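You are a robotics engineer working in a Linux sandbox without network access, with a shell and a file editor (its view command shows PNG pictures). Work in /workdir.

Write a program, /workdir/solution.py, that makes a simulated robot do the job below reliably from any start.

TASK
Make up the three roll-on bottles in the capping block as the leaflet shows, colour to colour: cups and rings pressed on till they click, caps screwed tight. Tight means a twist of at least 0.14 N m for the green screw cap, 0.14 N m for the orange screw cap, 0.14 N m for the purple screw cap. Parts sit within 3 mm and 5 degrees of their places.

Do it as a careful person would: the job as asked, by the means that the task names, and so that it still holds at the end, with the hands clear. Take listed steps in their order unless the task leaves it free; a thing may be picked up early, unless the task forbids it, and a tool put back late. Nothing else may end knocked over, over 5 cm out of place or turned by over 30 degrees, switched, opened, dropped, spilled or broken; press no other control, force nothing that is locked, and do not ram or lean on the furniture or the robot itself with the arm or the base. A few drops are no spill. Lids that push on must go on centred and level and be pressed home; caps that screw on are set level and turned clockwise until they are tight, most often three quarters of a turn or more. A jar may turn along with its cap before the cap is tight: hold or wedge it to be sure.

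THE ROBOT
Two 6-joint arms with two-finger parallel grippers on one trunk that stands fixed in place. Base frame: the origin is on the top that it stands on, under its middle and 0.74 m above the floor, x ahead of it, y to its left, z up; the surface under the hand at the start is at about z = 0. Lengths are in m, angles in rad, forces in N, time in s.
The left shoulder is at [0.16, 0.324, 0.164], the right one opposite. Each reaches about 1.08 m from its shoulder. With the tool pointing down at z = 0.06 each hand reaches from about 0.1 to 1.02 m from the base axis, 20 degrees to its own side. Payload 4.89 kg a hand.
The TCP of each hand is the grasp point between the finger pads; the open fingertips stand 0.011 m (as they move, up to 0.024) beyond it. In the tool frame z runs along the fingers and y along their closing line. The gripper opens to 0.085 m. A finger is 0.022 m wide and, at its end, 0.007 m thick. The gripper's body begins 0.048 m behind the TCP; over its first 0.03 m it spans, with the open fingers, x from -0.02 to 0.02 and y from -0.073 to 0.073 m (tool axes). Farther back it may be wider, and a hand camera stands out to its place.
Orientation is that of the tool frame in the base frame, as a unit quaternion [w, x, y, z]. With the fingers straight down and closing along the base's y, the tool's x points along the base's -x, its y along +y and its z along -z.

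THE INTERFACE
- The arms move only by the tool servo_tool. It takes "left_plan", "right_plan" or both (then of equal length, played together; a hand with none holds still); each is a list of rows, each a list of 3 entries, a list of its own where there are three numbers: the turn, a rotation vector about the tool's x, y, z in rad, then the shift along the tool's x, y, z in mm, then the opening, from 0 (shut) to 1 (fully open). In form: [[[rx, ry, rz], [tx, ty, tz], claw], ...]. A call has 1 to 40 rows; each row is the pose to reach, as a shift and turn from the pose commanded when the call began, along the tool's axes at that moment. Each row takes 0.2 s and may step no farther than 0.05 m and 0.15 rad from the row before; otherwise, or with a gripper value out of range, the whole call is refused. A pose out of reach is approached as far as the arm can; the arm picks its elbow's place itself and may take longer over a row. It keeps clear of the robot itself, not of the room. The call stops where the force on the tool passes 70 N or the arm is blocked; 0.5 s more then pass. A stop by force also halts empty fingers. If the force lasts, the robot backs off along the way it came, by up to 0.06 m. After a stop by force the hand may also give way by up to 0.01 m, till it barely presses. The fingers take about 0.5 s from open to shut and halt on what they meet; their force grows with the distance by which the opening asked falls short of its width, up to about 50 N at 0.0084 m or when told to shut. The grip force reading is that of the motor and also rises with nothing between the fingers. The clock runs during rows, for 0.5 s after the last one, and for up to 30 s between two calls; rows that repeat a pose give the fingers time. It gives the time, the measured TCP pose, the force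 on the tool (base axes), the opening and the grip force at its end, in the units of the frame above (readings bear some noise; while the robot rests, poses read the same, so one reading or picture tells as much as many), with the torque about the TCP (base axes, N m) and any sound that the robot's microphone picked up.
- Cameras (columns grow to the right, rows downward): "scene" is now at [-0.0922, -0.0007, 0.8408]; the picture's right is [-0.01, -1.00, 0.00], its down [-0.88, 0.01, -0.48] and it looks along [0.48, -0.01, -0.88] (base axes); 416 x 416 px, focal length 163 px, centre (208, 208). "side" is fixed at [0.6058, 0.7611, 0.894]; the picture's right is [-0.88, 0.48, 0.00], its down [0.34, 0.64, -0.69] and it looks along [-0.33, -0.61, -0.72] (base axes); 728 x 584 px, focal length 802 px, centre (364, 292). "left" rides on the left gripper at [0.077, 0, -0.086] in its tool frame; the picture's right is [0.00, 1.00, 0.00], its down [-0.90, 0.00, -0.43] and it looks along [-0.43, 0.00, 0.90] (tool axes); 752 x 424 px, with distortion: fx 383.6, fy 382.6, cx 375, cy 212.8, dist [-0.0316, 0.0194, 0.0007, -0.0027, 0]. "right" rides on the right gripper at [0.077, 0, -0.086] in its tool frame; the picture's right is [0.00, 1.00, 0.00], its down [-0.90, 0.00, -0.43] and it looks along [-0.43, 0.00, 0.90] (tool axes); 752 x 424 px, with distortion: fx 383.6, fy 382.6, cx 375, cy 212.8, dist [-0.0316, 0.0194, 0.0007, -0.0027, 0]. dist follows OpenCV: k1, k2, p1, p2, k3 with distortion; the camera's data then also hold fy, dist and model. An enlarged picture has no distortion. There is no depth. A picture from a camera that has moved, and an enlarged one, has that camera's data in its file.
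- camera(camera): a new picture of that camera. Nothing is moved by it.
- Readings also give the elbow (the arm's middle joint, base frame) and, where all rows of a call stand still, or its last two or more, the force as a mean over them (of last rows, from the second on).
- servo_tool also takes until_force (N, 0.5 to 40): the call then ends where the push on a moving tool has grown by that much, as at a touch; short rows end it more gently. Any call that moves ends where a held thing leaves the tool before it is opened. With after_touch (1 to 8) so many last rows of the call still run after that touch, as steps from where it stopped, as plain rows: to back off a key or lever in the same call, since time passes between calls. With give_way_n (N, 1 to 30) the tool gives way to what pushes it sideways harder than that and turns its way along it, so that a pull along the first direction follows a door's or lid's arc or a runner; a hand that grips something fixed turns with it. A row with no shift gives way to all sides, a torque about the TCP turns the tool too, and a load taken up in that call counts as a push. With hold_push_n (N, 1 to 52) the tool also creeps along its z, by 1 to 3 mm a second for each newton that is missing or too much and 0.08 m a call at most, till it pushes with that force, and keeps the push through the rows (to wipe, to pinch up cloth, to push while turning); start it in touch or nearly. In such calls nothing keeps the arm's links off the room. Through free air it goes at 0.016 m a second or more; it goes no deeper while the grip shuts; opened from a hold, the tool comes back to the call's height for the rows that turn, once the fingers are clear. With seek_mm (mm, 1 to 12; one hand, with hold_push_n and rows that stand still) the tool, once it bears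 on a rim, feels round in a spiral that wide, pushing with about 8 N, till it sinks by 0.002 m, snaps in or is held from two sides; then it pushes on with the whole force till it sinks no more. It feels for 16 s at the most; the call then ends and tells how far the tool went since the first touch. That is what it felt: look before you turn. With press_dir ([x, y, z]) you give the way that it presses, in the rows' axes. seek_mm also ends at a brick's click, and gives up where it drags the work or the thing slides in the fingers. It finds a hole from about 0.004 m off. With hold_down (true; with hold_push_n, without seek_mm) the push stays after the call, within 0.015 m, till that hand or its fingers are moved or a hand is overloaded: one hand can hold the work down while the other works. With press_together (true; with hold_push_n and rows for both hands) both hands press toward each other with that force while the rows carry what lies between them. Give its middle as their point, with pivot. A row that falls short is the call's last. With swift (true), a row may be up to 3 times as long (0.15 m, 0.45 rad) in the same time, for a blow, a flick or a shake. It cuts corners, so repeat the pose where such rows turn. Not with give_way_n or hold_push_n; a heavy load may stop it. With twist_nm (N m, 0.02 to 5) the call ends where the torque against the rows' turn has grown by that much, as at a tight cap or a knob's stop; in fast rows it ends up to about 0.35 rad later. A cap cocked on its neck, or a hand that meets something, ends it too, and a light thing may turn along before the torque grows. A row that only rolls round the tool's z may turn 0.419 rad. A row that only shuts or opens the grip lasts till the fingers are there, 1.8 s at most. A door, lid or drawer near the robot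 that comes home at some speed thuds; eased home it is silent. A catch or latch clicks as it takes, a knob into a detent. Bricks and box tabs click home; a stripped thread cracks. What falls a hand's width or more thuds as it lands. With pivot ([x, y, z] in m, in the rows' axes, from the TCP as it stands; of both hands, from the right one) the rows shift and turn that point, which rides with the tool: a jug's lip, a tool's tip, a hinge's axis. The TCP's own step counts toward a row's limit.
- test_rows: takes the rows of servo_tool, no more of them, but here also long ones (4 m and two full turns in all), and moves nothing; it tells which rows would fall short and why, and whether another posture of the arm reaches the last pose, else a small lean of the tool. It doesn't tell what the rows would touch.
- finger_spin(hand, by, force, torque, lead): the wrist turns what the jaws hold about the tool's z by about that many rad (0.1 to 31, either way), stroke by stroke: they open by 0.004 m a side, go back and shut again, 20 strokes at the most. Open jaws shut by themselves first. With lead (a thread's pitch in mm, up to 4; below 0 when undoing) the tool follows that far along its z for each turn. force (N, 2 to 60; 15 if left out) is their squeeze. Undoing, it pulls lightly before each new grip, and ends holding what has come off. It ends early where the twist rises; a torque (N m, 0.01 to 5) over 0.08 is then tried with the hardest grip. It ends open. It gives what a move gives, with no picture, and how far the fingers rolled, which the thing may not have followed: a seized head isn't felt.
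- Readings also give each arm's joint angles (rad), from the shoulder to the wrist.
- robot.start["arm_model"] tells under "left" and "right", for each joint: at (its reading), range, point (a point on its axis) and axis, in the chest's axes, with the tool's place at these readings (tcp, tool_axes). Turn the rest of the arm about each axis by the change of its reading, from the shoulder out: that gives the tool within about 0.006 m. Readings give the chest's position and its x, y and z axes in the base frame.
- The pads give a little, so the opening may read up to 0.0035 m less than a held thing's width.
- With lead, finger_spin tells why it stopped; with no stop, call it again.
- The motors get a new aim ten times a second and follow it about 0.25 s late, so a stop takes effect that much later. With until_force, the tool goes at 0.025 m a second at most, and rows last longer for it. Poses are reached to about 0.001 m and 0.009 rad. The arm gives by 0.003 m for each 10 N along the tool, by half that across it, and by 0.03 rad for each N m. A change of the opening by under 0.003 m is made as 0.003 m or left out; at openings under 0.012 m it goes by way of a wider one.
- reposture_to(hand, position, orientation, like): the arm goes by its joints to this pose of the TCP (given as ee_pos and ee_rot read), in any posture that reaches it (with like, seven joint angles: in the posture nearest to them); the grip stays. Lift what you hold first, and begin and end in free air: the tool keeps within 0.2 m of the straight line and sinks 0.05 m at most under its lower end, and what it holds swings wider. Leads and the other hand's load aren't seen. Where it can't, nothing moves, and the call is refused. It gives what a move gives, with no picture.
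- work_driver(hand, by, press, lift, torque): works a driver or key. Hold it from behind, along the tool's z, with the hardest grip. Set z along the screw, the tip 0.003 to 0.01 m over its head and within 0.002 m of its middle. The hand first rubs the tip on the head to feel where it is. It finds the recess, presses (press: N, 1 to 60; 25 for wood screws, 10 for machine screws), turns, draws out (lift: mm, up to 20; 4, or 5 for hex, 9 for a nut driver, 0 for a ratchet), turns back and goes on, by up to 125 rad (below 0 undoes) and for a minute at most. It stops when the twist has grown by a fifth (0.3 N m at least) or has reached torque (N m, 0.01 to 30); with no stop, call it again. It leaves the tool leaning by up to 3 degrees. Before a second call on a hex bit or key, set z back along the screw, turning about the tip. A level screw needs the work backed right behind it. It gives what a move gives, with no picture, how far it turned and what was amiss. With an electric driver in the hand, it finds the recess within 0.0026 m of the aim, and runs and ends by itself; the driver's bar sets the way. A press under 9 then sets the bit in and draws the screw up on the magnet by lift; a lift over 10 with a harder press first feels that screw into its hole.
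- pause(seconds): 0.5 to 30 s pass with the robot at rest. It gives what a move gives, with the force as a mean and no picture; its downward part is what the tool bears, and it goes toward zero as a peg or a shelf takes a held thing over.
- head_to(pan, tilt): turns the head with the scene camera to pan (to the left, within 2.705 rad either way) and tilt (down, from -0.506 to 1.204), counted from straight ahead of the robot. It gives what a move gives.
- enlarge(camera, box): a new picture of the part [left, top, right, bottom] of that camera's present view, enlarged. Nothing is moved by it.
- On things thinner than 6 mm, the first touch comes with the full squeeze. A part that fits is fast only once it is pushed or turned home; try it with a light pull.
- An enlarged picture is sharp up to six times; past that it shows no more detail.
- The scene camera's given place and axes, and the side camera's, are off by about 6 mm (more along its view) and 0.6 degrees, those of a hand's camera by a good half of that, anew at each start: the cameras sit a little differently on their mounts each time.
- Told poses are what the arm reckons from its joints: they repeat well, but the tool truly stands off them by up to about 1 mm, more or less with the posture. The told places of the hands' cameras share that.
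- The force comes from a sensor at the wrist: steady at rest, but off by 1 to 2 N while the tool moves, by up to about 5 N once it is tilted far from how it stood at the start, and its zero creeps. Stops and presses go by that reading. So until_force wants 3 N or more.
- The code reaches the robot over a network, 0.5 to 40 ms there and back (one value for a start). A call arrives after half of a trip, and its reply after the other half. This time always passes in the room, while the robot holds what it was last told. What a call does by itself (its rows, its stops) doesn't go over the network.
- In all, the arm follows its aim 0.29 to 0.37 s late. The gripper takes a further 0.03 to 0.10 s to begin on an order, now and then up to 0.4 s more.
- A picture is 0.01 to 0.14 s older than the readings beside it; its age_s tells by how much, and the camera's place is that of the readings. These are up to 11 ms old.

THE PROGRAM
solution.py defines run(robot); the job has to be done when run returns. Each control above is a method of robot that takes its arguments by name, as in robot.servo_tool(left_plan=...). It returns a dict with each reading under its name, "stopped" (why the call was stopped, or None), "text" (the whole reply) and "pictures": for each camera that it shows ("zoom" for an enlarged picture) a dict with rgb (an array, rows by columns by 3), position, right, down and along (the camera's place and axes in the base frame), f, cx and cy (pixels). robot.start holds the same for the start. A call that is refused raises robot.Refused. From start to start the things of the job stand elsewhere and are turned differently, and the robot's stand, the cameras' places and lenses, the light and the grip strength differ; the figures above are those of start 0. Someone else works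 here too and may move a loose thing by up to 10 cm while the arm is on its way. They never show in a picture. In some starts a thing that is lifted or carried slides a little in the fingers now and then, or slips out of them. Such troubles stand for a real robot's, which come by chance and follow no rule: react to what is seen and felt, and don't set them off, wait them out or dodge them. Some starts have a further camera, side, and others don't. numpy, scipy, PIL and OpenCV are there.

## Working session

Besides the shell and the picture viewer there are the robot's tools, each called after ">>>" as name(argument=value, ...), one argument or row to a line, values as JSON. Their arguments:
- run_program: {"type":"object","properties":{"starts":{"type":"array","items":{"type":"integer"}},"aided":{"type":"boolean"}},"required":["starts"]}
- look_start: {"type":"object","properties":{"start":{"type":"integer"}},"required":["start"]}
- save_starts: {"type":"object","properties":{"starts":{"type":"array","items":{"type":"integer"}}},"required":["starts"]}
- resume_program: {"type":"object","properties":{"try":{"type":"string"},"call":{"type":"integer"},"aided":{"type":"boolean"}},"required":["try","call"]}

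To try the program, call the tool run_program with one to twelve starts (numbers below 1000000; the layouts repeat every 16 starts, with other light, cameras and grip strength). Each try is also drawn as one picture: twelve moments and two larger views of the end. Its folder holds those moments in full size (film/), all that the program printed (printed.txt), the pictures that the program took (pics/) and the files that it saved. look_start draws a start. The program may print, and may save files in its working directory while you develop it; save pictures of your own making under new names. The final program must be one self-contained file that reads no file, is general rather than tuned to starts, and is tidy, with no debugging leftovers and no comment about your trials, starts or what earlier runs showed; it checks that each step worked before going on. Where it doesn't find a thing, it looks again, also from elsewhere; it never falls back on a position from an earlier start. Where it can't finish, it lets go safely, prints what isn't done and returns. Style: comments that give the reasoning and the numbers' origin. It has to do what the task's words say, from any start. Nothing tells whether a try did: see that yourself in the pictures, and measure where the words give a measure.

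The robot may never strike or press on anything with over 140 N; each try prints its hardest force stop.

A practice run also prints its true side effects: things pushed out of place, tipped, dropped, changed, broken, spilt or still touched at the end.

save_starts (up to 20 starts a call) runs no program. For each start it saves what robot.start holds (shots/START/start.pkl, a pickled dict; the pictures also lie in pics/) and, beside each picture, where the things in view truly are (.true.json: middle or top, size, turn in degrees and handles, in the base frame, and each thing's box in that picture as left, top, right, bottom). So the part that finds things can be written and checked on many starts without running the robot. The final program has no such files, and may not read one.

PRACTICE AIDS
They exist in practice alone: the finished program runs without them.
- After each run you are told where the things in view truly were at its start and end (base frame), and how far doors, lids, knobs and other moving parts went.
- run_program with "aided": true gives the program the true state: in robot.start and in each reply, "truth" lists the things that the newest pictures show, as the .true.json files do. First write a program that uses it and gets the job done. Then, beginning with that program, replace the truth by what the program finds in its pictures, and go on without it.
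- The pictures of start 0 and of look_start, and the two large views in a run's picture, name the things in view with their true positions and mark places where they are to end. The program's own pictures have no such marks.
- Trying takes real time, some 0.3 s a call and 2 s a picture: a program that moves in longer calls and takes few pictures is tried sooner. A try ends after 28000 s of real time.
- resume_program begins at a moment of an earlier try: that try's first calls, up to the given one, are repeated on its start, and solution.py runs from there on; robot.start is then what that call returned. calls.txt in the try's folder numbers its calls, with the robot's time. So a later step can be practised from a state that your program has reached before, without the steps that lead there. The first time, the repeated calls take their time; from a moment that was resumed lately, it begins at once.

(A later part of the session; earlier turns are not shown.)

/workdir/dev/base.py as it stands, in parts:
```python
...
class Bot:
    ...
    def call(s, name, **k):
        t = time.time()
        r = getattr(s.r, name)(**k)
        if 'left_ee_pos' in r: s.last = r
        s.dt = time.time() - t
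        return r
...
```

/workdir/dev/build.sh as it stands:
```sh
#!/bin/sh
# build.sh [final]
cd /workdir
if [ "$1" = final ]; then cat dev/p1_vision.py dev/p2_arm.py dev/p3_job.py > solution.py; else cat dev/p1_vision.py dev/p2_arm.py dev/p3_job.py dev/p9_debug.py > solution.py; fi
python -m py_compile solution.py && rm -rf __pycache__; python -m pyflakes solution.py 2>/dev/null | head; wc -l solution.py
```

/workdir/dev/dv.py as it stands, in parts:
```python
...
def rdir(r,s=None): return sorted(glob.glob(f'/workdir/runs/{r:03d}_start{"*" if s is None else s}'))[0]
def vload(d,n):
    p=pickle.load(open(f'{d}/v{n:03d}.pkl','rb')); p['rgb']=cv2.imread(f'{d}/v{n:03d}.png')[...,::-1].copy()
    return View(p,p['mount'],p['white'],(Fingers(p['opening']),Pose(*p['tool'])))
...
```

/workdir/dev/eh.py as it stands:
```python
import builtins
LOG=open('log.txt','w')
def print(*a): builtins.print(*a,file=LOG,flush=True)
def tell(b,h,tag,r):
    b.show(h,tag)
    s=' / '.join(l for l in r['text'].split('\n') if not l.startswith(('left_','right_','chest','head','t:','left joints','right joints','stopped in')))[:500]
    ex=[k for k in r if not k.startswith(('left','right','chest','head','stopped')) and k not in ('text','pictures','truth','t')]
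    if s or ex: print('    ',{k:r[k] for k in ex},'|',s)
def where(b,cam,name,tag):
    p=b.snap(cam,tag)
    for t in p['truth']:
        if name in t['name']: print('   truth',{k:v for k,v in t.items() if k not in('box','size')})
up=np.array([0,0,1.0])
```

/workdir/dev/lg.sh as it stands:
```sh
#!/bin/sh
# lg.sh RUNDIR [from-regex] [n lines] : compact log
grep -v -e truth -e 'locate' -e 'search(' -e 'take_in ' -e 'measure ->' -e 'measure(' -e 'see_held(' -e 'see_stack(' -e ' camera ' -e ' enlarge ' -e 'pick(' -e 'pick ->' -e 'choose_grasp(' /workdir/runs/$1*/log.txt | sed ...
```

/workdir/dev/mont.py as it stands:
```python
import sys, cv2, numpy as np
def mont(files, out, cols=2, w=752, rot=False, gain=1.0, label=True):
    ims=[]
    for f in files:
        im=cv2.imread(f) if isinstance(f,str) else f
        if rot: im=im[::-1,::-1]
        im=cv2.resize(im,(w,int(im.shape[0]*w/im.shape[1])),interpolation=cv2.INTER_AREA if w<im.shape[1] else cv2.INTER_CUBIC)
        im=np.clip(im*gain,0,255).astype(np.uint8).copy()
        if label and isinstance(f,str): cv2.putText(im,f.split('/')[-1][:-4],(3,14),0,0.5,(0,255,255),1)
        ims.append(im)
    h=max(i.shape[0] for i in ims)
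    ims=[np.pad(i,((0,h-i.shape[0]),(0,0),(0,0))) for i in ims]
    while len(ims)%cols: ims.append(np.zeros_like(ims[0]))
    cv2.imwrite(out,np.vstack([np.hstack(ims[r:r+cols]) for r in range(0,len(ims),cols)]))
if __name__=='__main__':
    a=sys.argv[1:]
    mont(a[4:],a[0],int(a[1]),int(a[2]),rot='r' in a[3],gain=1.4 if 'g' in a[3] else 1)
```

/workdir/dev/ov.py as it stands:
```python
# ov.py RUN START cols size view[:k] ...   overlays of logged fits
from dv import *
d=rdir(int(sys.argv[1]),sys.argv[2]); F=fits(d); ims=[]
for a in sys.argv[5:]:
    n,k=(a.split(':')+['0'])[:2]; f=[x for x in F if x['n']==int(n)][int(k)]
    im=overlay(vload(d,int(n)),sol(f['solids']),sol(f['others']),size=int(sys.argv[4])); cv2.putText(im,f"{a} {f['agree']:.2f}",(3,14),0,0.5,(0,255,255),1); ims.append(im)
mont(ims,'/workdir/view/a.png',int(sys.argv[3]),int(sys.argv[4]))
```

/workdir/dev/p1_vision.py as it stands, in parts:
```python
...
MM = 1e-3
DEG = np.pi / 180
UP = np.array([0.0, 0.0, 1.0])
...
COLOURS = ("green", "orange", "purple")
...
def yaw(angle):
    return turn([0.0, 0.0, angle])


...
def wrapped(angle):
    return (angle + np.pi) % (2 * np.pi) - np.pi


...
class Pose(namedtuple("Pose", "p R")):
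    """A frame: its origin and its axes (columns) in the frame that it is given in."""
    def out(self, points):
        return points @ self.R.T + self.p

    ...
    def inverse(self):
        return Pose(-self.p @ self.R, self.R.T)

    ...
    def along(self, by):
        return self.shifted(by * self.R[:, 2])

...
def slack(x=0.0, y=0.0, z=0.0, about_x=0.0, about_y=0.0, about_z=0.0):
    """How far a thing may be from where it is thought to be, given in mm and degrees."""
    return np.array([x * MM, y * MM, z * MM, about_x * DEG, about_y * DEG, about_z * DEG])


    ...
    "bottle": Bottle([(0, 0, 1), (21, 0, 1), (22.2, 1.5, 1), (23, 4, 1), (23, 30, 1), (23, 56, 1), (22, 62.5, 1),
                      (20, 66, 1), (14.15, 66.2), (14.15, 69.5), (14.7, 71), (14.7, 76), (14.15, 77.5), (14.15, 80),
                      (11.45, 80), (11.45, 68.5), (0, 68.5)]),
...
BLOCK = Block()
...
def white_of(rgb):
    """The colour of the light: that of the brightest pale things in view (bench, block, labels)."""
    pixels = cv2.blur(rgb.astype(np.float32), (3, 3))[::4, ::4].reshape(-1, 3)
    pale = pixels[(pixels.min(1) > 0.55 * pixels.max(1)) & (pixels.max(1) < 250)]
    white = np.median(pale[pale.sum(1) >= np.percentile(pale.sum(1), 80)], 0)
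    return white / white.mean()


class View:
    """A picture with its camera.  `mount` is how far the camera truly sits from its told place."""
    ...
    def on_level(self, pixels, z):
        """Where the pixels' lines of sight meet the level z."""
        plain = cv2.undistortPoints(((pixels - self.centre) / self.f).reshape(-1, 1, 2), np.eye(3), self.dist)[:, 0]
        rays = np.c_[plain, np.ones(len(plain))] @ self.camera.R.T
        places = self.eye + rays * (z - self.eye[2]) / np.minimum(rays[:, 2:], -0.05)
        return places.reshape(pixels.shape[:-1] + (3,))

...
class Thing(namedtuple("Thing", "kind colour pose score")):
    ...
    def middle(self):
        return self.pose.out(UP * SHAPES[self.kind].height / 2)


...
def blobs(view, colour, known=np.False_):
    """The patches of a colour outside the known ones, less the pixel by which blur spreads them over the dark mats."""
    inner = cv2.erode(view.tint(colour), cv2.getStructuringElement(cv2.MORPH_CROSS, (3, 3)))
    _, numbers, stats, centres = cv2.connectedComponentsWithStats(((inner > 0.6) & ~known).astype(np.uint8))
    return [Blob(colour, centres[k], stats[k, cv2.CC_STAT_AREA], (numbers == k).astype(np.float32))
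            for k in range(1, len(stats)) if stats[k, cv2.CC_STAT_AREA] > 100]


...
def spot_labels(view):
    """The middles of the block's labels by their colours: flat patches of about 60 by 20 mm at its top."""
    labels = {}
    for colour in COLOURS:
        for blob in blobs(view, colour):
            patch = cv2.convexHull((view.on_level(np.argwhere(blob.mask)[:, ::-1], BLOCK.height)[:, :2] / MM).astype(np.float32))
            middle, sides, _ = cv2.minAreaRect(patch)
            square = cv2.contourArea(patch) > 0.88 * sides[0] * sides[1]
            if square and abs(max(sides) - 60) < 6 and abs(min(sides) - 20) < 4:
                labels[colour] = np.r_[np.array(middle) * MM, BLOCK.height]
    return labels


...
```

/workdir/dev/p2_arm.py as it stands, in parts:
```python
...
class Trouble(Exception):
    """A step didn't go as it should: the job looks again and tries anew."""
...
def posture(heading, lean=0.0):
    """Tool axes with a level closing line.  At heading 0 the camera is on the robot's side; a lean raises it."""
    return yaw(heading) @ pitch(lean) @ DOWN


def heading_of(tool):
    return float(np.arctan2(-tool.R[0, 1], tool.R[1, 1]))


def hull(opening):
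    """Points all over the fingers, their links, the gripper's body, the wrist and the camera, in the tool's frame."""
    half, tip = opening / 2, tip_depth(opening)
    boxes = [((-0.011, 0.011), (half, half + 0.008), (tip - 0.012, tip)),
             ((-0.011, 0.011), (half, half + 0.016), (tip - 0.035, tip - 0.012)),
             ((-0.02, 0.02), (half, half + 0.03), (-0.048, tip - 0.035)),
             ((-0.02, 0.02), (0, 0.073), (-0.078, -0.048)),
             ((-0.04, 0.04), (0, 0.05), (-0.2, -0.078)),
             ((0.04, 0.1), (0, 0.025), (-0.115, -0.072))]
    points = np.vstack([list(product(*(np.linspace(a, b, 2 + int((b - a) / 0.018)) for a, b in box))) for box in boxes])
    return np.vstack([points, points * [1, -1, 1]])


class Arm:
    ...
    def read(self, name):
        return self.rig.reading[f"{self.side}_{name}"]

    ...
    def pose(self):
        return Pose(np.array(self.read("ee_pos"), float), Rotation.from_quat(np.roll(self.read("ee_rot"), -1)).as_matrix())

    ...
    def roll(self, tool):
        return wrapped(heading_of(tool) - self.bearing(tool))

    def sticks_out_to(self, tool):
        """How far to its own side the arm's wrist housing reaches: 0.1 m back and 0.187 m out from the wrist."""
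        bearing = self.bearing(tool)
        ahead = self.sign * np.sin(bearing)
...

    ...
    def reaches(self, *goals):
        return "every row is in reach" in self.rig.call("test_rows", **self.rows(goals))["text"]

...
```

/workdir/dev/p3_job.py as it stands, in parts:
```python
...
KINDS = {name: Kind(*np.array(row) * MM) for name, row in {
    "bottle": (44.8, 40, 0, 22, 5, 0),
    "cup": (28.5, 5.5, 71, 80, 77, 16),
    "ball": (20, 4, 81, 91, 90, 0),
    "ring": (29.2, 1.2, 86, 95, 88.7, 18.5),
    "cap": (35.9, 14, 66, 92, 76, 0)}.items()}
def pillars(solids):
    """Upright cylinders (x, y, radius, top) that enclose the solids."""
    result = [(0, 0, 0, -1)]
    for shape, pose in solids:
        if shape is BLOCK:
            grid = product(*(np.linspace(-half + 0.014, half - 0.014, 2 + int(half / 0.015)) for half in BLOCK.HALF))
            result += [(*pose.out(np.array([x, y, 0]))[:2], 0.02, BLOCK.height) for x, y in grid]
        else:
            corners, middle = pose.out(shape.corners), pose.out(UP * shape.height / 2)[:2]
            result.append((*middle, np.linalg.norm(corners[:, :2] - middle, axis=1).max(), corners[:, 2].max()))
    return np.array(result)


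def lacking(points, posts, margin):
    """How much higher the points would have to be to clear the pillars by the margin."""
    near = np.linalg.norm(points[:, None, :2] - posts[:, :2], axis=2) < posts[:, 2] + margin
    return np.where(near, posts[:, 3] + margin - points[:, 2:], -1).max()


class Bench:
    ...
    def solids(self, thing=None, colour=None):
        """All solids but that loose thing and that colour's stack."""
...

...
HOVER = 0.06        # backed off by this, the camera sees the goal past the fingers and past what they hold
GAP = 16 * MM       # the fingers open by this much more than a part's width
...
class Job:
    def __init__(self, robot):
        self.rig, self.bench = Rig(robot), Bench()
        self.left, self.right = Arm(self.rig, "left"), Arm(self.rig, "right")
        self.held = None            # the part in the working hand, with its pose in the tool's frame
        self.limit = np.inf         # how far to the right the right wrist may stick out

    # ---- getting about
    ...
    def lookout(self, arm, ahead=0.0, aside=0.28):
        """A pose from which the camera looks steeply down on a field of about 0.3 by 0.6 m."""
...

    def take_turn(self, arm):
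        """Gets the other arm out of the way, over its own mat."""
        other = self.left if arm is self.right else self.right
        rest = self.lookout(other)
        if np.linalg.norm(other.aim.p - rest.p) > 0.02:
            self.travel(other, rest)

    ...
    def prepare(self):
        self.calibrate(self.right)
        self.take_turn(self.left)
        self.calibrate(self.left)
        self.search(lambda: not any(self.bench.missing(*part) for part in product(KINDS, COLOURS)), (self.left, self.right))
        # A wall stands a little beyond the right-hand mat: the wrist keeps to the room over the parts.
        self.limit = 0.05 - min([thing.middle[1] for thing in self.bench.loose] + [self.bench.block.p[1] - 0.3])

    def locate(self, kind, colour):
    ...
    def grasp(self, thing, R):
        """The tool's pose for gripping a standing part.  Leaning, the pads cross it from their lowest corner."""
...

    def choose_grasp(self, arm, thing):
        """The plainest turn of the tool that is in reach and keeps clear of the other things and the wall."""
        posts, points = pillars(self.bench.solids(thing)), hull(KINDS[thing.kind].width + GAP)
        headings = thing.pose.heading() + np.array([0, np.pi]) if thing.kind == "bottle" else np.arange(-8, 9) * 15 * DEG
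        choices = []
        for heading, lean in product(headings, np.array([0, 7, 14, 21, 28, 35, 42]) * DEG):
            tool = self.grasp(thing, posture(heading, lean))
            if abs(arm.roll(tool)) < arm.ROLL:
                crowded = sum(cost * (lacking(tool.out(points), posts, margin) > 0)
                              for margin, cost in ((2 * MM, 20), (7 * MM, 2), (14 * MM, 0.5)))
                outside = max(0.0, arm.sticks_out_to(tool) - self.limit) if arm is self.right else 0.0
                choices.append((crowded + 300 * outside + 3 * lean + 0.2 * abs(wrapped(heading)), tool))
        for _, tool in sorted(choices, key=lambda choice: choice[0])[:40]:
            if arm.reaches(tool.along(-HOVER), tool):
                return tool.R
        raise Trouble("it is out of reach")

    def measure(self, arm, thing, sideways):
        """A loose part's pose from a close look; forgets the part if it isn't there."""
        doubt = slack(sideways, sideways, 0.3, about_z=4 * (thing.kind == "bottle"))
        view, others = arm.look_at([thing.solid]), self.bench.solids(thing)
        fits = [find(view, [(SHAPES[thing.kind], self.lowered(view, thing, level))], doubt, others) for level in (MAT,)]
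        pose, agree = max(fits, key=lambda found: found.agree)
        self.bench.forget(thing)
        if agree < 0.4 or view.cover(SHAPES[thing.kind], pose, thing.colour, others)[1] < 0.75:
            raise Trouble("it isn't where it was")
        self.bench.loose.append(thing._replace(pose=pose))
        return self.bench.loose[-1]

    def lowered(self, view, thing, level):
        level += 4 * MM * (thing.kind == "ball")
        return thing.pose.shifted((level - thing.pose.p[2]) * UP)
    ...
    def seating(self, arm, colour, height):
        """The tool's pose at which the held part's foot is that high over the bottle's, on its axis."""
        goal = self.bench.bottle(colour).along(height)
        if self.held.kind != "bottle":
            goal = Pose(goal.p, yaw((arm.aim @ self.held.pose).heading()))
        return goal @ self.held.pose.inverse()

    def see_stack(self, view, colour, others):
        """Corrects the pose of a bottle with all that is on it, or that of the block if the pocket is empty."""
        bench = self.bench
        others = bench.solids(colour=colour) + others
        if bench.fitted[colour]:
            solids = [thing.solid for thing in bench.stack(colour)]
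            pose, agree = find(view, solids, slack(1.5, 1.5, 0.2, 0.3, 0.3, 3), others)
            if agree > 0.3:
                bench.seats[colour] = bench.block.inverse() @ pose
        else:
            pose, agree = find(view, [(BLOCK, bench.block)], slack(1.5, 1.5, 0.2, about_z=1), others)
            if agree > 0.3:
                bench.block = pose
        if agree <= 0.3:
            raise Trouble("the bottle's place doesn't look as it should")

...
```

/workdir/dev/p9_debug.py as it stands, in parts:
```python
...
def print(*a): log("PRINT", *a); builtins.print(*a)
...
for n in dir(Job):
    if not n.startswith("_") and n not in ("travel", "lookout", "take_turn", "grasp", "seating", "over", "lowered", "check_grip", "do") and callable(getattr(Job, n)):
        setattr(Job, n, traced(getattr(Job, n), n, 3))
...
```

View /workdir/view/a.png

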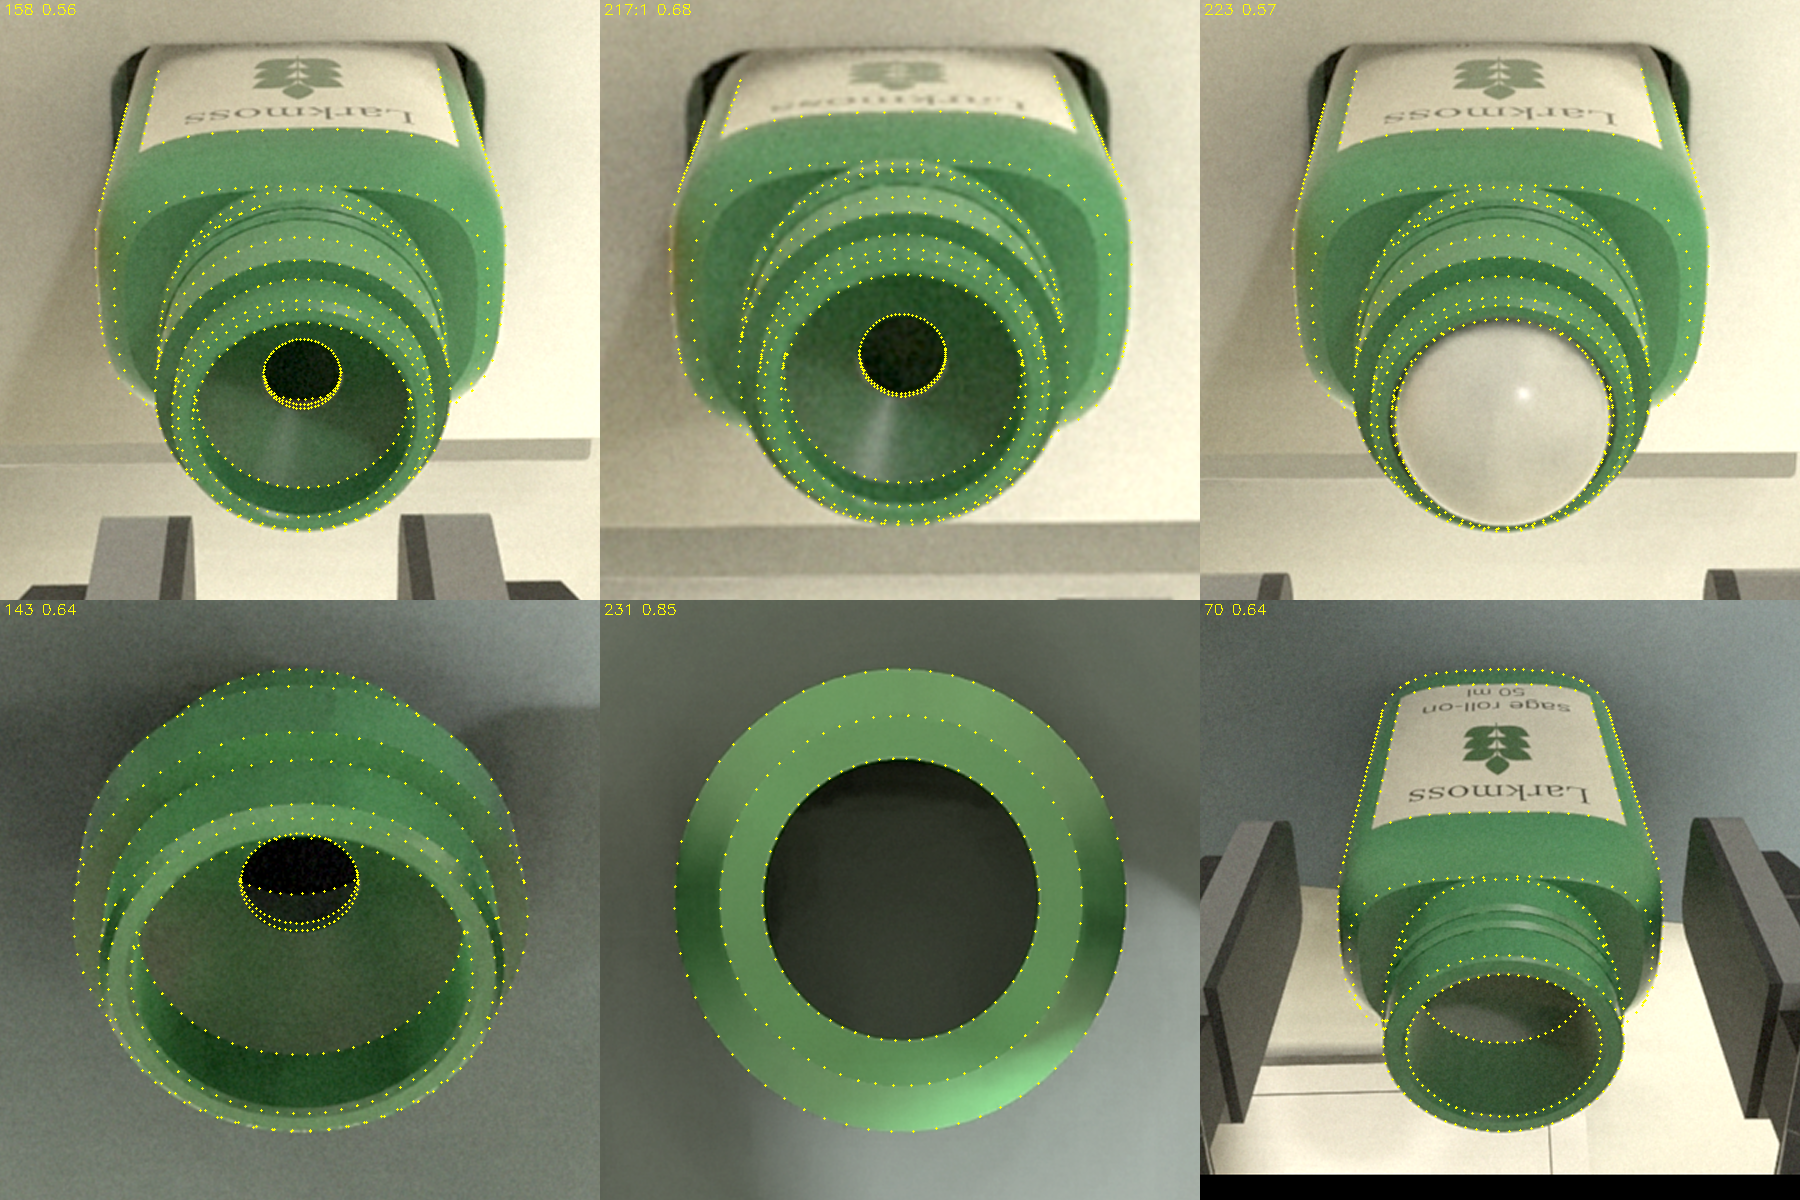

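```bash
cd /workdir/dev && cat > t9.py <<'E'
from dv import *
d=rdir(15,0)
for n in (2,4,6,17,19,21):
    v=vload(d,n); v=View(v.picture,np.zeros(6),white_of(v.rgb),v.fingers); out=[]
    for c in COLOURS:
        for b in blobs(v,c):
            patch = cv2.convexHull((v.on_level(np.argwhere(b.mask)[:, ::-1], BLOCK.height)[:, :2] / MM).astype(np.float32))
            m,s,_=cv2.minAreaRect(patch)
            if max(s)>45 and max(s)<70: out.append(f'{c} {max(s):.1f} {min(s):.1f} {cv2.contourArea(patch)/s[0]/s[1]:.2f}')
    print(n,out)
E
python t9.py
```

```text
2 ['green 56.4 15.8 1.00', 'orange 58.3 17.8 0.98', 'orange 48.4 12.5 0.76', 'purple 57.3 16.7 0.98']
4 ['green 56.0 15.9 1.00', 'green 66.8 34.9 0.83', 'orange 57.9 17.5 0.99', 'orange 52.3 12.5 0.71', 'purple 57.4 16.6 0.99', 'purple 60.4 35.5 0.81']
6 ['green 57.1 16.6 0.98', 'orange 57.8 18.2 0.97', 'orange 49.2 12.5 0.77', 'purple 57.0 16.7 0.98', 'purple 51.0 23.4 0.68']
17 ['green 55.7 16.5 0.97', 'orange 56.8 17.3 0.98', 'orange 45.9 12.3 0.74', 'purple 56.7 16.6 0.99', 'purple 69.8 35.1 0.83']
19 ['green 55.2 17.4 0.96', 'orange 57.4 18.5 0.99', 'purple 59.5 14.7 0.63']
21 ['green 57.2 18.1 0.99', 'orange 57.8 18.6 0.99', 'purple 48.7 18.2 0.92']
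```

```bash
cd /workdir && python - <<'E'
def sub(f,*pairs):
    s=open(f).read()
    for a,b in pairs:
        assert s.count(a)==1,(s.count(a),a)
        s=s.replace(a,b)
    open(f,'w').write(s)
open('dev/sub.py','w').write('''def sub(f,*pairs):
    f='/workdir/dev/'+f; s=open(f).read()
    for a,b in pairs:
        assert s.count(a)==1,(s.count(a),a)
        s=s.replace(a,b)
    open(f,'w').write(s)
def cut(f,first,last,new):
    f='/workdir/dev/'+f; s=open(f).read(); a=s.index(first); b=s.index(last,a) if last else len(s)
    open(f,'w').write(s[:a]+new+s[b:])
''')
E
cd dev && python - <<'E'
from sub import *
sub('p1_vision.py',("if square and abs(max(sides) - 60) < 6 and abs(min(sides) - 20) < 4:","if square and 52 < max(sides) < 63 and 13 < min(sides) < 22:    # a blob lacks its rim"),
 ("(20, 66, 1), (14.15, 66.2)","(19, 66, 1), (14.15, 66.2)"))
sub('p2_arm.py',('''             ((-0.011, 0.011), (half, half + 0.016), (tip - 0.035, tip - 0.012)),
             ((-0.02, 0.02), (half, half + 0.03), (-0.048, tip - 0.035)),
''','''             ((-0.011, 0.011), (half, half + 0.016), (tip - 0.043, tip - 0.012)),
             ((-0.02, 0.02), (half, half + 0.03), (-0.048, tip - 0.043)),
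'''))
sub('p3_job.py',('"bottle": (44.8, 40,','"bottle": (44.8, 46,'),
('''            corners, middle = pose.out(shape.corners), pose.out(UP * shape.height / 2)[:2]
            result.append((*middle, np.linalg.norm(corners[:, :2] - middle, axis=1).max(), corners[:, 2].max()))
''','''            corners, middle = pose.out(shape.corners), pose.out(UP * shape.height / 2)[:2]
            radii, heights = np.linalg.norm(corners[:, :2] - middle, axis=1), corners[:, 2]
            shoulder = np.interp(0.85, (0, 1), (heights.min(), heights.max()))
            result += [(*middle, radii.max(), shoulder), (*middle, radii[heights > shoulder].max(), heights.max())]
'''),
('''        if self.held.kind != "bottle":
            goal = Pose(goal.p, yaw((arm.aim @ self.held.pose).heading()))
''','''        if self.held.kind != "bottle":
            # A round part goes on at any turn: take the one that has the camera on the robot's side.
            goal = Pose(goal.p, yaw(-heading_of(self.held.pose.inverse())))
'''),
("slack(1.5, 1.5, 0.2, 0.3, 0.3, 3)","slack(1.5, 1.5, 0.2, 0, 0, 3)"),
("        rest = self.lookout(other)\n","        rest = self.lookout(other, aside=0.33 if other is self.left else 0.28)\n"),
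)
cut('p3_job.py','        choices = []\n','    def measure(','''        choices = []
        for heading, lean in product(headings, np.arange(0, 46, 5) * DEG):
            tool = self.grasp(thing, posture(heading, lean))
            if abs(arm.roll(tool)) < arm.ROLL:
                placed = tool.out(points)
                crowded = sum(cost * (lacking(placed, posts, margin) > 0)
                              for margin, cost in ((2 * MM, 20), (6 * MM, 2), (12 * MM, 0.3)))
                choices.append((crowded + 300 * self.outside(arm, tool, placed) + 3 * lean + 0.2 * abs(heading), tool))
        refused = []
        for _, tool in sorted(choices, key=lambda choice: choice[0]):
            # What the arm can reach depends on where its wrist is.
            wrist = tool.along(-arm.WRIST).p
            if all(np.linalg.norm(wrist - other) > 0.015 for other in refused) and len(refused) < 25:
                if arm.reaches(tool.along(-HOVER), tool):
                    return tool.R
                refused.append(wrist)
        raise Trouble("it is out of reach")

    def outside(self, arm, tool, points):
        """How far the hand goes beyond the room that the parts show to be free.

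        A wall stands a little to the right of them, and the leaflet leans back from just behind them.
        """
        right = arm.sticks_out_to(tool) - self.room[1] if arm is self.right else 0.0
        return max(0.0, right, (points[:, 0] - 0.6 * points[:, 2]).max() - self.room[0])

''')
sub('p3_job.py',('''        # A wall stands a little beyond the right-hand mat: the wrist keeps to the room over the parts.
        self.limit = 0.05 - min([thing.middle[1] for thing in self.bench.loose] + [self.bench.block.p[1] - 0.3])
''','''        places = np.array([thing.middle for thing in self.bench.loose] + [self.bench.block.p + [0.08, -0.3, 0]])
        self.room = places[:, 0].max() + 0.04, 0.05 - places[:, 1].min()
'''),
("        self.limit = np.inf         # how far to the right the right wrist may stick out\n","        self.room = None            # how far ahead and how far to the right the bench is known to be free\n"),
("        posts, points = pillars(self.bench.solids(thing)), hull(KINDS[thing.kind].width + GAP)\n","        posts, points = pillars(self.bench.solids(thing)), hull(KINDS[thing.kind].width + GAP)\n        posts = posts[np.linalg.norm(posts[:, :2] - thing.middle[:2], axis=1) < 0.16]\n"),
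("return np.where(near, posts[:, 3] + margin - points[:, 2:], -1).max()","return np.max(posts[:, 3] + margin - points[:, 2:], where=near, initial=-1.0)"),
("    result = [(0, 0, 0, -1)]\n","    result = []\n"),("    return np.array(result)\n","    return np.reshape(result, (-1, 4))\n"),
("headings = thing.pose.heading() + np.array([0, np.pi]) if","headings = wrapped(thing.pose.heading() + np.array([0, np.pi])) if"),
)
sub('p9_debug.py',('"check_grip", "do")','"check_grip", "do", "outside")'))
E
cd .. && dev/build.sh
```

```text
1313 solution.py
```

>>> run_program(
  starts=[0,1,2,3],
  aided=true,
)

```text
start 0: the program ran to its end; ended at 596 s after 311 calls; force stops 0; side effects: none; picture: runs/016_start0/film.png
truly, at the start (base frame, m): green roll-on bottle middle [0.419, 0.235, 0.048], turned -92.0 degrees; roller ball middle [0.266, 0.348, 0.022], turned 170.0 degrees; orange roll-on bottle middle [0.405, 0.152, 0.048], turned -111.0 degrees; roller ball middle [0.252, 0.264, 0.022], turned 170.0 degrees; purple roll-on bottle middle [0.434, 0.319, 0.048], turned -96.0 degrees; roller ball middle [0.237, 0.181, 0.022], turned 170.0 degrees; green ball cup middle [0.321, 0.166, 0.018], turned -100.0 degrees; green snap ring middle [0.309, -0.415, 0.014], turned -88.0 degrees; green screw cap middle [0.416, -0.327, 0.03], turned -88.0 degrees; orange ball cup middle [0.35, 0.334, 0.018], turned -100.0 degrees; orange snap ring middle [0.303, -0.245, 0.014], turned -88.0 degrees; orange screw cap middle [0.418, -0.412, 0.03], turned -88.0 degrees; purple ball cup middle [0.336, 0.25, 0.018], turned -100.0 degrees; purple snap ring middle [0.306, -0.33, 0.014], turned -88.0 degrees; purple screw cap middle [0.413, -0.242, 0.03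], turned -88.0 degrees; leaflet middle [0.607, 0.042, 0.133], turned -91.0 degrees
truly, at the end (base frame, m): green roll-on bottle middle [0.345, 0.028, 0.054], turned -94.0 degrees; roller ball middle [0.345, 0.028, 0.105], turned -164.0 degrees; orange roll-on bottle middle [0.345, -0.051, 0.054], turned -90.0 degrees; roller ball middle [0.345, -0.051, 0.105], turned 168.0 degrees; purple roll-on bottle middle [0.346, -0.129, 0.054], turned -90.0 degrees; roller ball middle [0.346, -0.129, 0.105], turned 169.0 degrees; green ball cup middle [0.345, 0.028, 0.095], turned -104.0 degrees; green snap ring middle [0.345, 0.028, 0.105], turned 178.0 degrees; green screw cap middle [0.345, 0.028, 0.102], turned -152.0 degrees; orange ball cup middle [0.345, -0.051, 0.095], turned -100.0 degrees; orange snap ring middle [0.345, -0.051, 0.105], turned -87.0 degrees; orange screw cap middle [0.418, -0.412, 0.03], turned -88.0 degrees; purple ball cup middle [0.346, -0.129, 0.095], turned -100.0 degrees; purple snap ring middle [0.346, -0.129, 0.105], turned -163.0 degrees; purple screw cap middle [0.413, -0.242, 0.03], turned -88.0 degrees; capping block middle [0.345, -0.05, 0.018], turned -90.0 degrees
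green cap: it doesn't come tight
Not done: it doesn't come tight

start 1: the program ran to its end; ended at 111 s after 57 calls; force stops 0; side effects: none; picture: runs/016_start1/film.png
truly, at the start (base frame, m): green roll-on bottle middle [0.391, 0.284, 0.048], turned -69.0 degrees; roller ball middle [0.206, 0.328, 0.022], turned -167.0 degrees; orange roll-on bottle middle [0.41, 0.201, 0.048], turned -88.0 degrees; roller ball middle [0.226, 0.245, 0.022], turned -167.0 degrees; purple roll-on bottle middle [0.372, 0.367, 0.048], turned -73.0 degrees; roller ball middle [0.245, 0.163, 0.022], turned -167.0 degrees; green ball cup middle [0.327, 0.182, 0.018], turned -77.0 degrees; green snap ring middle [0.302, -0.433, 0.014], turned -89.0 degrees; green screw cap middle [0.411, -0.347, 0.03], turned -89.0 degrees; orange ball cup middle [0.289, 0.347, 0.018], turned -77.0 degrees; orange snap ring middle [0.3, -0.263, 0.014], turned -89.0 degrees; orange screw cap middle [0.412, -0.432, 0.03], turned -89.0 degrees; purple ball cup middle [0.308, 0.265, 0.018], turned -77.0 degrees; purple snap ring middle [0.301, -0.348, 0.014], turned -89.0 degrees; purple screw cap middle [0.41, -0.262, 0.03], turned -89.0 degrees; leaflet middle [0.605, 0.095, 0.133], turned -93.0 degrees
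truly, at the end (base frame, m): green roll-on bottle middle [0.391, 0.284, 0.048], turned -69.0 degrees; roller ball middle [0.206, 0.328, 0.022], turned -167.0 degrees; orange roll-on bottle middle [0.41, 0.201, 0.048], turned -89.0 degrees; roller ball middle [0.226, 0.245, 0.022], turned -167.0 degrees; purple roll-on bottle middle [0.345, -0.128, 0.054], turned -90.0 degrees; roller ball middle [0.245, 0.163, 0.022], turned -167.0 degrees; green ball cup middle [0.328, 0.182, 0.018], turned -77.0 degrees; green snap ring middle [0.302, -0.433, 0.014], turned -89.0 degrees; green screw cap middle [0.411, -0.347, 0.03], turned -89.0 degrees; orange ball cup middle [0.289, 0.347, 0.018], turned -77.0 degrees; orange snap ring middle [0.3, -0.263, 0.014], turned -89.0 degrees; orange screw cap middle [0.412, -0.432, 0.03], turned -89.0 degrees; purple ball cup middle [0.308, 0.265, 0.018], turned -77.0 degrees; purple snap ring middle [0.301, -0.348, 0.014], turned -89.0 degrees; purple screw cap middle [0.41, -0.262, 0.03], turned -89.0 degrees; parts board middle [0.361, -0.348, 0.004], turned -89.0 degrees
orange bottle: the left hand was stopped on its way
Not done: the left hand was stopped on its way

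start 2: the program ran to its end; ended at 634 s after 329 calls; force stops 0; side effects: none; picture: runs/016_start2/film.png
truly, at the start (base frame, m): green roll-on bottle middle [0.395, 0.224, 0.048], turned -84.0 degrees; roller ball middle [0.228, 0.314, 0.022], turned 178.0 degrees; orange roll-on bottle middle [0.393, 0.139, 0.048], turned -103.0 degrees; roller ball middle [0.225, 0.229, 0.022], turned 178.0 degrees; purple roll-on bottle middle [0.398, 0.309, 0.048], turned -88.0 degrees; roller ball middle [0.223, 0.144, 0.022], turned 178.0 degrees; green ball cup middle [0.308, 0.142, 0.018], turned -92.0 degrees; green snap ring middle [0.354, -0.435, 0.014], turned -88.0 degrees; green screw cap middle [0.46, -0.346, 0.03], turned -88.0 degrees; orange ball cup middle [0.313, 0.312, 0.018], turned -92.0 degrees; orange snap ring middle [0.347, -0.265, 0.014], turned -88.0 degrees; orange screw cap middle [0.464, -0.431, 0.03], turned -88.0 degrees; purple ball cup middle [0.31, 0.227, 0.018], turned -92.0 degrees; purple snap ring middle [0.35, -0.35, 0.014], turned -88.0 degrees; purple screw cap middle [0.457, -0.261, 0.03], turned -88.0 degrees; leaflet middle [0.589, 0.017, 0.133], turned -89.0 degrees
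truly, at the end (base frame, m): green roll-on bottle middle [0.345, 0.027, 0.054], turned -93.0 degrees; roller ball middle [0.345, 0.027, 0.105], turned -155.0 degrees; orange roll-on bottle middle [0.346, -0.05, 0.054], turned -90.0 degrees; roller ball middle [0.346, -0.05, 0.105], turned 177.0 degrees; purple roll-on bottle middle [0.346, -0.128, 0.054], turned -90.0 degrees; roller ball middle [0.346, -0.128, 0.105], turned 178.0 degrees; green ball cup middle [0.345, 0.027, 0.095], turned -102.0 degrees; green snap ring middle [0.345, 0.027, 0.105], turned -169.0 degrees; green screw cap middle [0.345, 0.027, 0.102], turned -136.0 degrees; orange ball cup middle [0.346, -0.05, 0.095], turned -91.0 degrees; orange snap ring middle [0.346, -0.05, 0.105], turned -88.0 degrees; orange screw cap middle [0.464, -0.431, 0.03], turned -88.0 degrees; purple ball cup middle [0.346, -0.128, 0.095], turned -93.0 degrees; purple snap ring middle [0.346, -0.128, 0.105], turned -148.0 degrees; purple screw cap middle [0.457, -0.261, 0.03], turned -88.0 degrees; capping block middle [0.345, -0.05, 0.018], turned -90.0 degrees
green cap: it doesn't come tight
Not done: it doesn't come tight

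start 3: the program ran to its end; ended at 593 s after 316 calls; force stops 0; side effects: none; picture: runs/016_start3/film.png
truly, at the start (base frame, m): green roll-on bottle middle [0.413, 0.321, 0.048], turned -82.0 degrees; roller ball middle [0.244, 0.407, 0.022], turned 180.0 degrees; orange roll-on bottle middle [0.413, 0.236, 0.048], turned -101.0 degrees; roller ball middle [0.243, 0.322, 0.022], turned 180.0 degrees; purple roll-on bottle middle [0.414, 0.406, 0.048], turned -86.0 degrees; roller ball middle [0.243, 0.237, 0.022], turned 180.0 degrees; green ball cup middle [0.328, 0.237, 0.018], turned -90.0 degrees; green snap ring middle [0.28, -0.398, 0.014], turned -82.0 degrees; green screw cap middle [0.378, -0.299, 0.03], turned -82.0 degrees; orange ball cup middle [0.329, 0.407, 0.018], turned -90.0 degrees; orange snap ring middle [0.257, -0.23, 0.014], turned -82.0 degrees; orange screw cap middle [0.389, -0.383, 0.03], turned -82.0 degrees; purple ball cup middle [0.328, 0.322, 0.018], turned -90.0 degrees; purple snap ring middle [0.269, -0.314, 0.014], turned -82.0 degrees; purple screw cap middle [0.366, -0.215, 0.03], turned -82.0 degrees; leaflet middle [0.586, 0.202, 0.133], turned -94.0 degrees
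truly, at the end (base frame, m): green roll-on bottle middle [0.345, 0.078, 0.054], turned -90.0 degrees; roller ball middle [0.345, 0.078, 0.105], turned -177.0 degrees; orange roll-on bottle middle [0.346, -0.001, 0.054], turned -90.0 degrees; roller ball middle [0.346, -0.001, 0.105], turned -180.0 degrees; purple roll-on bottle middle [0.345, -0.079, 0.054], turned -90.0 degrees; roller ball middle [0.345, -0.079, 0.105], turned -179.0 degrees; green ball cup middle [0.345, 0.078, 0.095], turned -90.0 degrees; green snap ring middle [0.345, 0.078, 0.105], turned -172.0 degrees; green screw cap middle [0.345, 0.078, 0.102], turned -143.0 degrees; orange ball cup middle [0.346, -0.001, 0.095], turned -90.0 degrees; orange snap ring middle [0.346, -0.001, 0.105], turned -82.0 degrees; orange screw cap middle [0.389, -0.383, 0.03], turned -82.0 degrees; purple ball cup middle [0.345, -0.079, 0.095], turned -90.0 degrees; purple snap ring middle [0.345, -0.079, 0.105], turned -157.0 degrees; purple screw cap middle [0.366, -0.215, 0.03], turned -82.0 degrees; capping block middle [0.345, 0.0, 0.018], turned -90.0 degrees
green cap: it doesn't come tight
Not done: it doesn't come tight
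```

```bash
cd /workdir; ls runs | tail -4; tail -qn1 runs/016*/log.txt
```

```text
016_start0
016_start1
016_start2
016_start3
END 776.871809720993
END 127.45362997055054
END 811.2365145683289
END 776.5575728416443
```

```bash
cd /workdir; W=230 dev/lg.sh 016_start0 'fit_part.cap, green' 45; echo; W=260 dev/lg.sh 016_start1 'fit_part.bottle, orange' 12
```

```text
fit_part(cap, green)
choose_grasp -> R(h=60,lean=15) [0.3s]
#269 r t=495/597 n=15 [ 424.7 -312.6 106. ] h=60 l=15 F=[-0.2, 0.4, 0.6] Tz=0.01 op=52.5 g=0.0 
find view271 ['cap'] -> fit([ 416.2 -326.6 8.7] h=-0.0  agree=0.80) moved [0.4 0.3 0.7] [0.3s]
#272 r t=497/600 n=3 [ 422.6 -316. 91.1] h=60 l=15 F=[0.0, 0.6, 0.8] Tz=0.0 op=52.5 g=0.2 
#273 r t=500/601 n=11 [ 416.2 -326. 48.2] h=60 l=15 F=[-0.3, 0.3, 0.4] Tz=0.02 op=52.5 g=0.0 uf6 
find view274 ['cap'] -> fit([ 416. -326.5 8.6] h=-0.0  agree=0.82) moved [-0.1 0.1 0.6] [0.2s]
#275 r t=501/605 n=3 [ 416.2 -326. 48.2] h=60 l=15 F=[-1.1, 0.5, 3.1] Tz=0.01 op=35.2 g=18.4 
set_in(right, green)
#276 r t=503/607 n=5 [ 416.3 -326. 68.1] h=60 l=15 F=[-0.5, 0.4, -0.1] Tz=0.02 op=35.2 g=18.9 
#277 r t=507/614 n=18 [357.9 28. 194. ] h=0 l=15 F=[0.5, 0.2, 0.7] Tz=0.02 op=35.2 g=18.4 
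find view278 ['cap'] -> fit([357.4 27.9 154.4] h=-59.9 lean=[-0.1 -0.6] agree=0.79) moved [-0.1 -0. -0.1] [0.3s]
find view278 ['bottle', 'cup', 'ball', 'ring'] -> fit([344.5 28.1 14.3] h=0.1  agree=0.67) moved [ 0.1 0. -0.1] [2.0s]
#279 r t=511/622 n=5 [345. 28. 161.9] h=0 l=15 F=[0.0, 0.5, 1.0] Tz=0.03 op=35.2 g=18.7 
#280 r t=516/631 n=25 [345.3 28.1 126.5] h=0 l=15 F=[0.0, 0.3, 1.9] Tz=0.03 op=35.2 g=18.8 uf5 {row 21 (right hand): touch
#281 r t=518/633 n=3 [345.3 28.2 126.5] h=0 l=15 F=[0.1, 0.6, 0.8] Tz=0.03 op=45.5 g=0.1 
#282 r t=519/634 n=6 [345.7 28.1 156.5] h=0 l=15 F=[0.2, 0.7, 0.6] Tz=0.02 op=45.5 g=0.1 
screw(right, green)
inspect(right, green)
#283 r t=521/635 n=6 [344.6 27.9 176.1] h=0 l=0 F=[0.1, 0.6, 0.2] Tz=0.01 op=45.5 g=0.0 
find view284 ['bottle', 'cup', 'ball', 'ring', 'cap'] -> fit([344. 28.3 14.2] h=-0.0  agree=0.65) moved [-0.5 0.2 -0.1] [2.4s]
#285 r t=530/644 n=30 [343.7 28.3 129.4] h=-154 l=-0 F=[0.0, 0.6, 0.5] Tz=0.02 op=48.8 g=0.1 
#286 r t=532/648 n=3 [343.7 28.3 129.6] h=-154 l=-0 F=[0.0, 0.4, 0.8] Tz=0.01 op=35.5 g=19.5 
#287 r t=538/670 n=22 [344.5 28.5 127.1] h=-96 l=0 F=[2.9, 1.0, 3.2] Tz=0.02 op=35.5 g=18.5 {'hold_push_n': 4, 'twist_nm': 0.09} 
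#288 r t=540/673 n=3 [344.4 28.4 127.1] h=-96 l=0 F=[0.4, 0.6, 0.7] Tz=-0.01 op=48.1 g=0.1 
#289 r t=548/679 n=40 [343.3 28.5 125.4] h=-153 l=-0 F=[0.1, 0.7, 0.4] Tz=-0.01 op=48.1 g=0.1 
#290 r t=549/680 n=1 [343.1 28.6 126.2] h=-153 l=-0 F=[0.2, 0.5, 0.0] Tz=0.0 op=48.1 g=0.0 
#291 r t=551/683 n=3 [344.2 28.4 126.5] h=-153 l=-0 F=[0.1, 0.7, 0.2] Tz=0.0 op=35.9 g=18.9 
#292 r t=558/710 n=22 [344.7 28.2 123.5] h=-96 l=0 F=[3.1, 0.1, 2.9] Tz=0.01 op=35.9 g=19.0 {'hold_push_n': 4, 'twist_nm': 0.09} 
#293 r t=559/713 n=3 [343.9 28.3 122.5] h=-96 l=-0 F=[0.3, 0.6, 0.4] Tz=0.01 op=48.1 g=0.0 
#294 r t=568/719 n=40 [344.1 28.3 123.3] h=-153 l=0 F=[0.2, 0.7, -0.1] Tz=-0.01 op=48.1 g=0.1 
#295 r t=569/719 n=1 [344.2 28.4 124.4] h=-154 l=0 F=[-0.2, 0.4, -0.1] Tz=0.0 op=48.1 g=0.0 
#296 r t=570/723 n=3 [344.3 28.3 124.4] h=-154 l=0 F=[0.3, 0.0, 2.5] Tz=-0.02 op=35.2 g=20.0 
#297 r t=574/738 n=22 [344.7 28.3 123.6] h=100 l=-0 F=[0.0, 1.2, 1.1] Tz=-0.01 op=35.2 g=19.7 {'hold_push_n': 4, 'twist_nm': 0.09} {'stopped': 'stopped in row 9 (right hand): the torque grew by the amount asked; the commanded pose
#298 r t=575/742 n=3 [345.1 28.3 123.6] h=96 l=-0 F=[1.0, 0.7, 0.0] Tz=0.04 op=35.2 g=19.8 
#299 r t=576/744 n=3 [345.1 28.3 123.6] h=96 l=-0 F=[0.0, 0.9, 0.1] Tz=0.0 op=47.7 g=0.0 
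#300 r t=580/747 n=17 [344.2 28.6 123.4] h=-154 l=-0 F=[0.1, 0.7, 0.0] Tz=0.02 op=47.7 g=0.1 
#301 r t=582/751 n=3 [344.3 28.6 123.5] h=-154 l=-0 F=[0.2, 0.6, 0.1] Tz=0.01 op=35.5 g=19.2 
#302 r t=583/755 n=22 [344.4 28.7 123.3] h=-156 l=-0 F=[0.4, 0.8, -0.1] Tz=0.0 op=35.5 g=19.7 {'hold_push_n': 4, 'twist_nm': 0.09} {'stopped': 'stopped in row 2 (right hand): the torque grew by the amount asked; the commanded pose
#303 r t=584/759 n=3 [344.3 28.6 123.3] h=-159 l=-0 F=[0.1, 0.8, 0.0] Tz=0.02 op=35.5 g=19.5 
#304 r t=586/761 n=3 [344.3 28.6 123.3] h=-159 l=-0 F=[0.3, 0.6, 0.4] Tz=0.01 op=48.1 g=0.1 
#305 r t=587/762 n=4 [344.5 28.7 123.2] h=-154 l=-0 F=[0.0, 1.1, 0.4] Tz=-0.01 op=48.1 g=0.0 
#306 r t=589/766 n=3 [344.5 28.7 123.3] h=-154 l=-0 F=[0.1, 0.7, 0.3] Tz=-0.01 op=35.2 g=19.1 
#307 r t=590/770 n=22 [345. 28.7 123.2] h=-161 l=0 F=[0.1, 0.3, -0.2] Tz=0.01 op=35.2 g=19.0 {'hold_push_n': 4, 'twist_nm': 0.09} {'stopped': 'stopped in row 3 (right hand): the torque grew by the amount asked; the commanded pose 
#308 r t=591/773 n=3 [345. 28.7 123.2] h=-164 l=0 F=[0.2, 0.5, 0.1] Tz=0.02 op=35.2 g=19.7 

fit_part(bottle, orange)
choose_grasp -> R(h=2,lean=5) [0.5s]
#48 l t=100/114 n=14 [417.1 200.2 135.8] h=2 l=5 F=[-0.3, -0.1, 0.1] Tz=0.01 op=60.5 g=0.1 
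find view50 ['bottle'] -> fit([410.4 200.4 7.8] h=2.0 lean=[ 0. -0.] agree=0.77) moved [-1.1 0.2 -0.2] [0.5s]
#51 l t=102/118 n=3 [414.4 200.5 121.4] h=2 l=5 F=[0.3, 0.0, -0.1] Tz=0.04 op=60.5 g=0.0 
#52 l t=105/120 n=11 [410.7 200.1 77.1] h=2 l=5 F=[0.0, -0.4, 0.3] Tz=-0.02 op=60.5 g=0.1 uf6 
find view53 ['bottle'] -> fit([410.4 200.6 7.8] h=2.0 lean=[ 0. -0.] agree=0.73) moved [ 0. 0.2 -0.2] [0.3s]
#54 l t=106/123 n=3 [410.6 200.1 77.2] h=2 l=5 F=[-0.2, -0.4, 0.4] Tz=-0.01 op=45.1 g=13.1 
set_in(left, orange)
#55 l t=108/125 n=5 [411. 200.2 96.7] h=2 l=5 F=[0.0, -0.2, -1.0] Tz=-0.02 op=41.5 g=0.1 {'stopped': 'stopped in row 5 (left hand): the held thing left the tool; the commanded pose is now the measured one', 'stopped in row 5 (left hand)': 'the held thing left 
PRINT orange bottle: the left hand was stopped on its way
PRINT Not done: the left hand was stopped on its way
```

```bash
cd /workdir && cat > dev/e10.py <<'E'
def run(robot):
    b = Bot(robot); h='right'; cl=0.0329/0.085
    def tr(tag):
        p=b.call('camera',camera='right'); T={t['name']:t for t in p['truth']}
        L=b.last; R=b.pose(h)[1]
        print(f"{tag} t={L['t']} z={L[h+'_ee_pos'][2]} yaw={np.degrees(np.arctan2(-R[1,0],-R[0,0])):.1f} F={L[h+'_ft_force']} Tz={L[h+'_ft_torque'][2]} op={L[h+'_opening']} {str(L['stopped'])[:40]} {L.get('heard')}", [(k[6:12],T[k]['yaw']) for k in T if 'green' in k or 'block' in k])
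    tr('start')
    b.call('servo_tool',right_plan=[[[0,0,0.25*k],[0,0,0.12*k],cl] for k in range(1,7)]); tr('1.5')
    for i in range(22):
        b.call('servo_tool',right_plan=[[[0,0,0.06],[0,0,0],cl]]*2); tr(f'{i}')
    b.call('pause',seconds=3); tr('pause')
    b.call('servo_tool',right_plan=[[[0,0,0],[0,0,0],0.56]]*3); tr('open')
    b.call('servo_tool',right_plan=[[[0,0,0],[0,0,0],cl]]*3); tr('shut')
    for i in range(6):
        b.call('servo_tool',right_plan=[[[0,0,-0.04],[0,0,0],cl]]*2); tr(f'back {i}')
    for i in range(8):
        b.call('servo_tool',right_plan=[[[0,0,0.04],[0,0,0],cl]]*2); tr(f'again {i}')
    r=b.call('finger_spin',hand='right',by=3,force=20,torque=0.2,lead=3); tell(b,h,'spin',r); tr('spin')
E
cat dev/base.py dev/eh.py dev/e10.py > solution.py; sed -n 294,298p runs/016_start0/calls.txt
```

```text
294 567.8 s servo_tool
295 568.6 s servo_tool
296 570.3 s servo_tool
297 573.8 s servo_tool
298 575.0 s servo_tool
```

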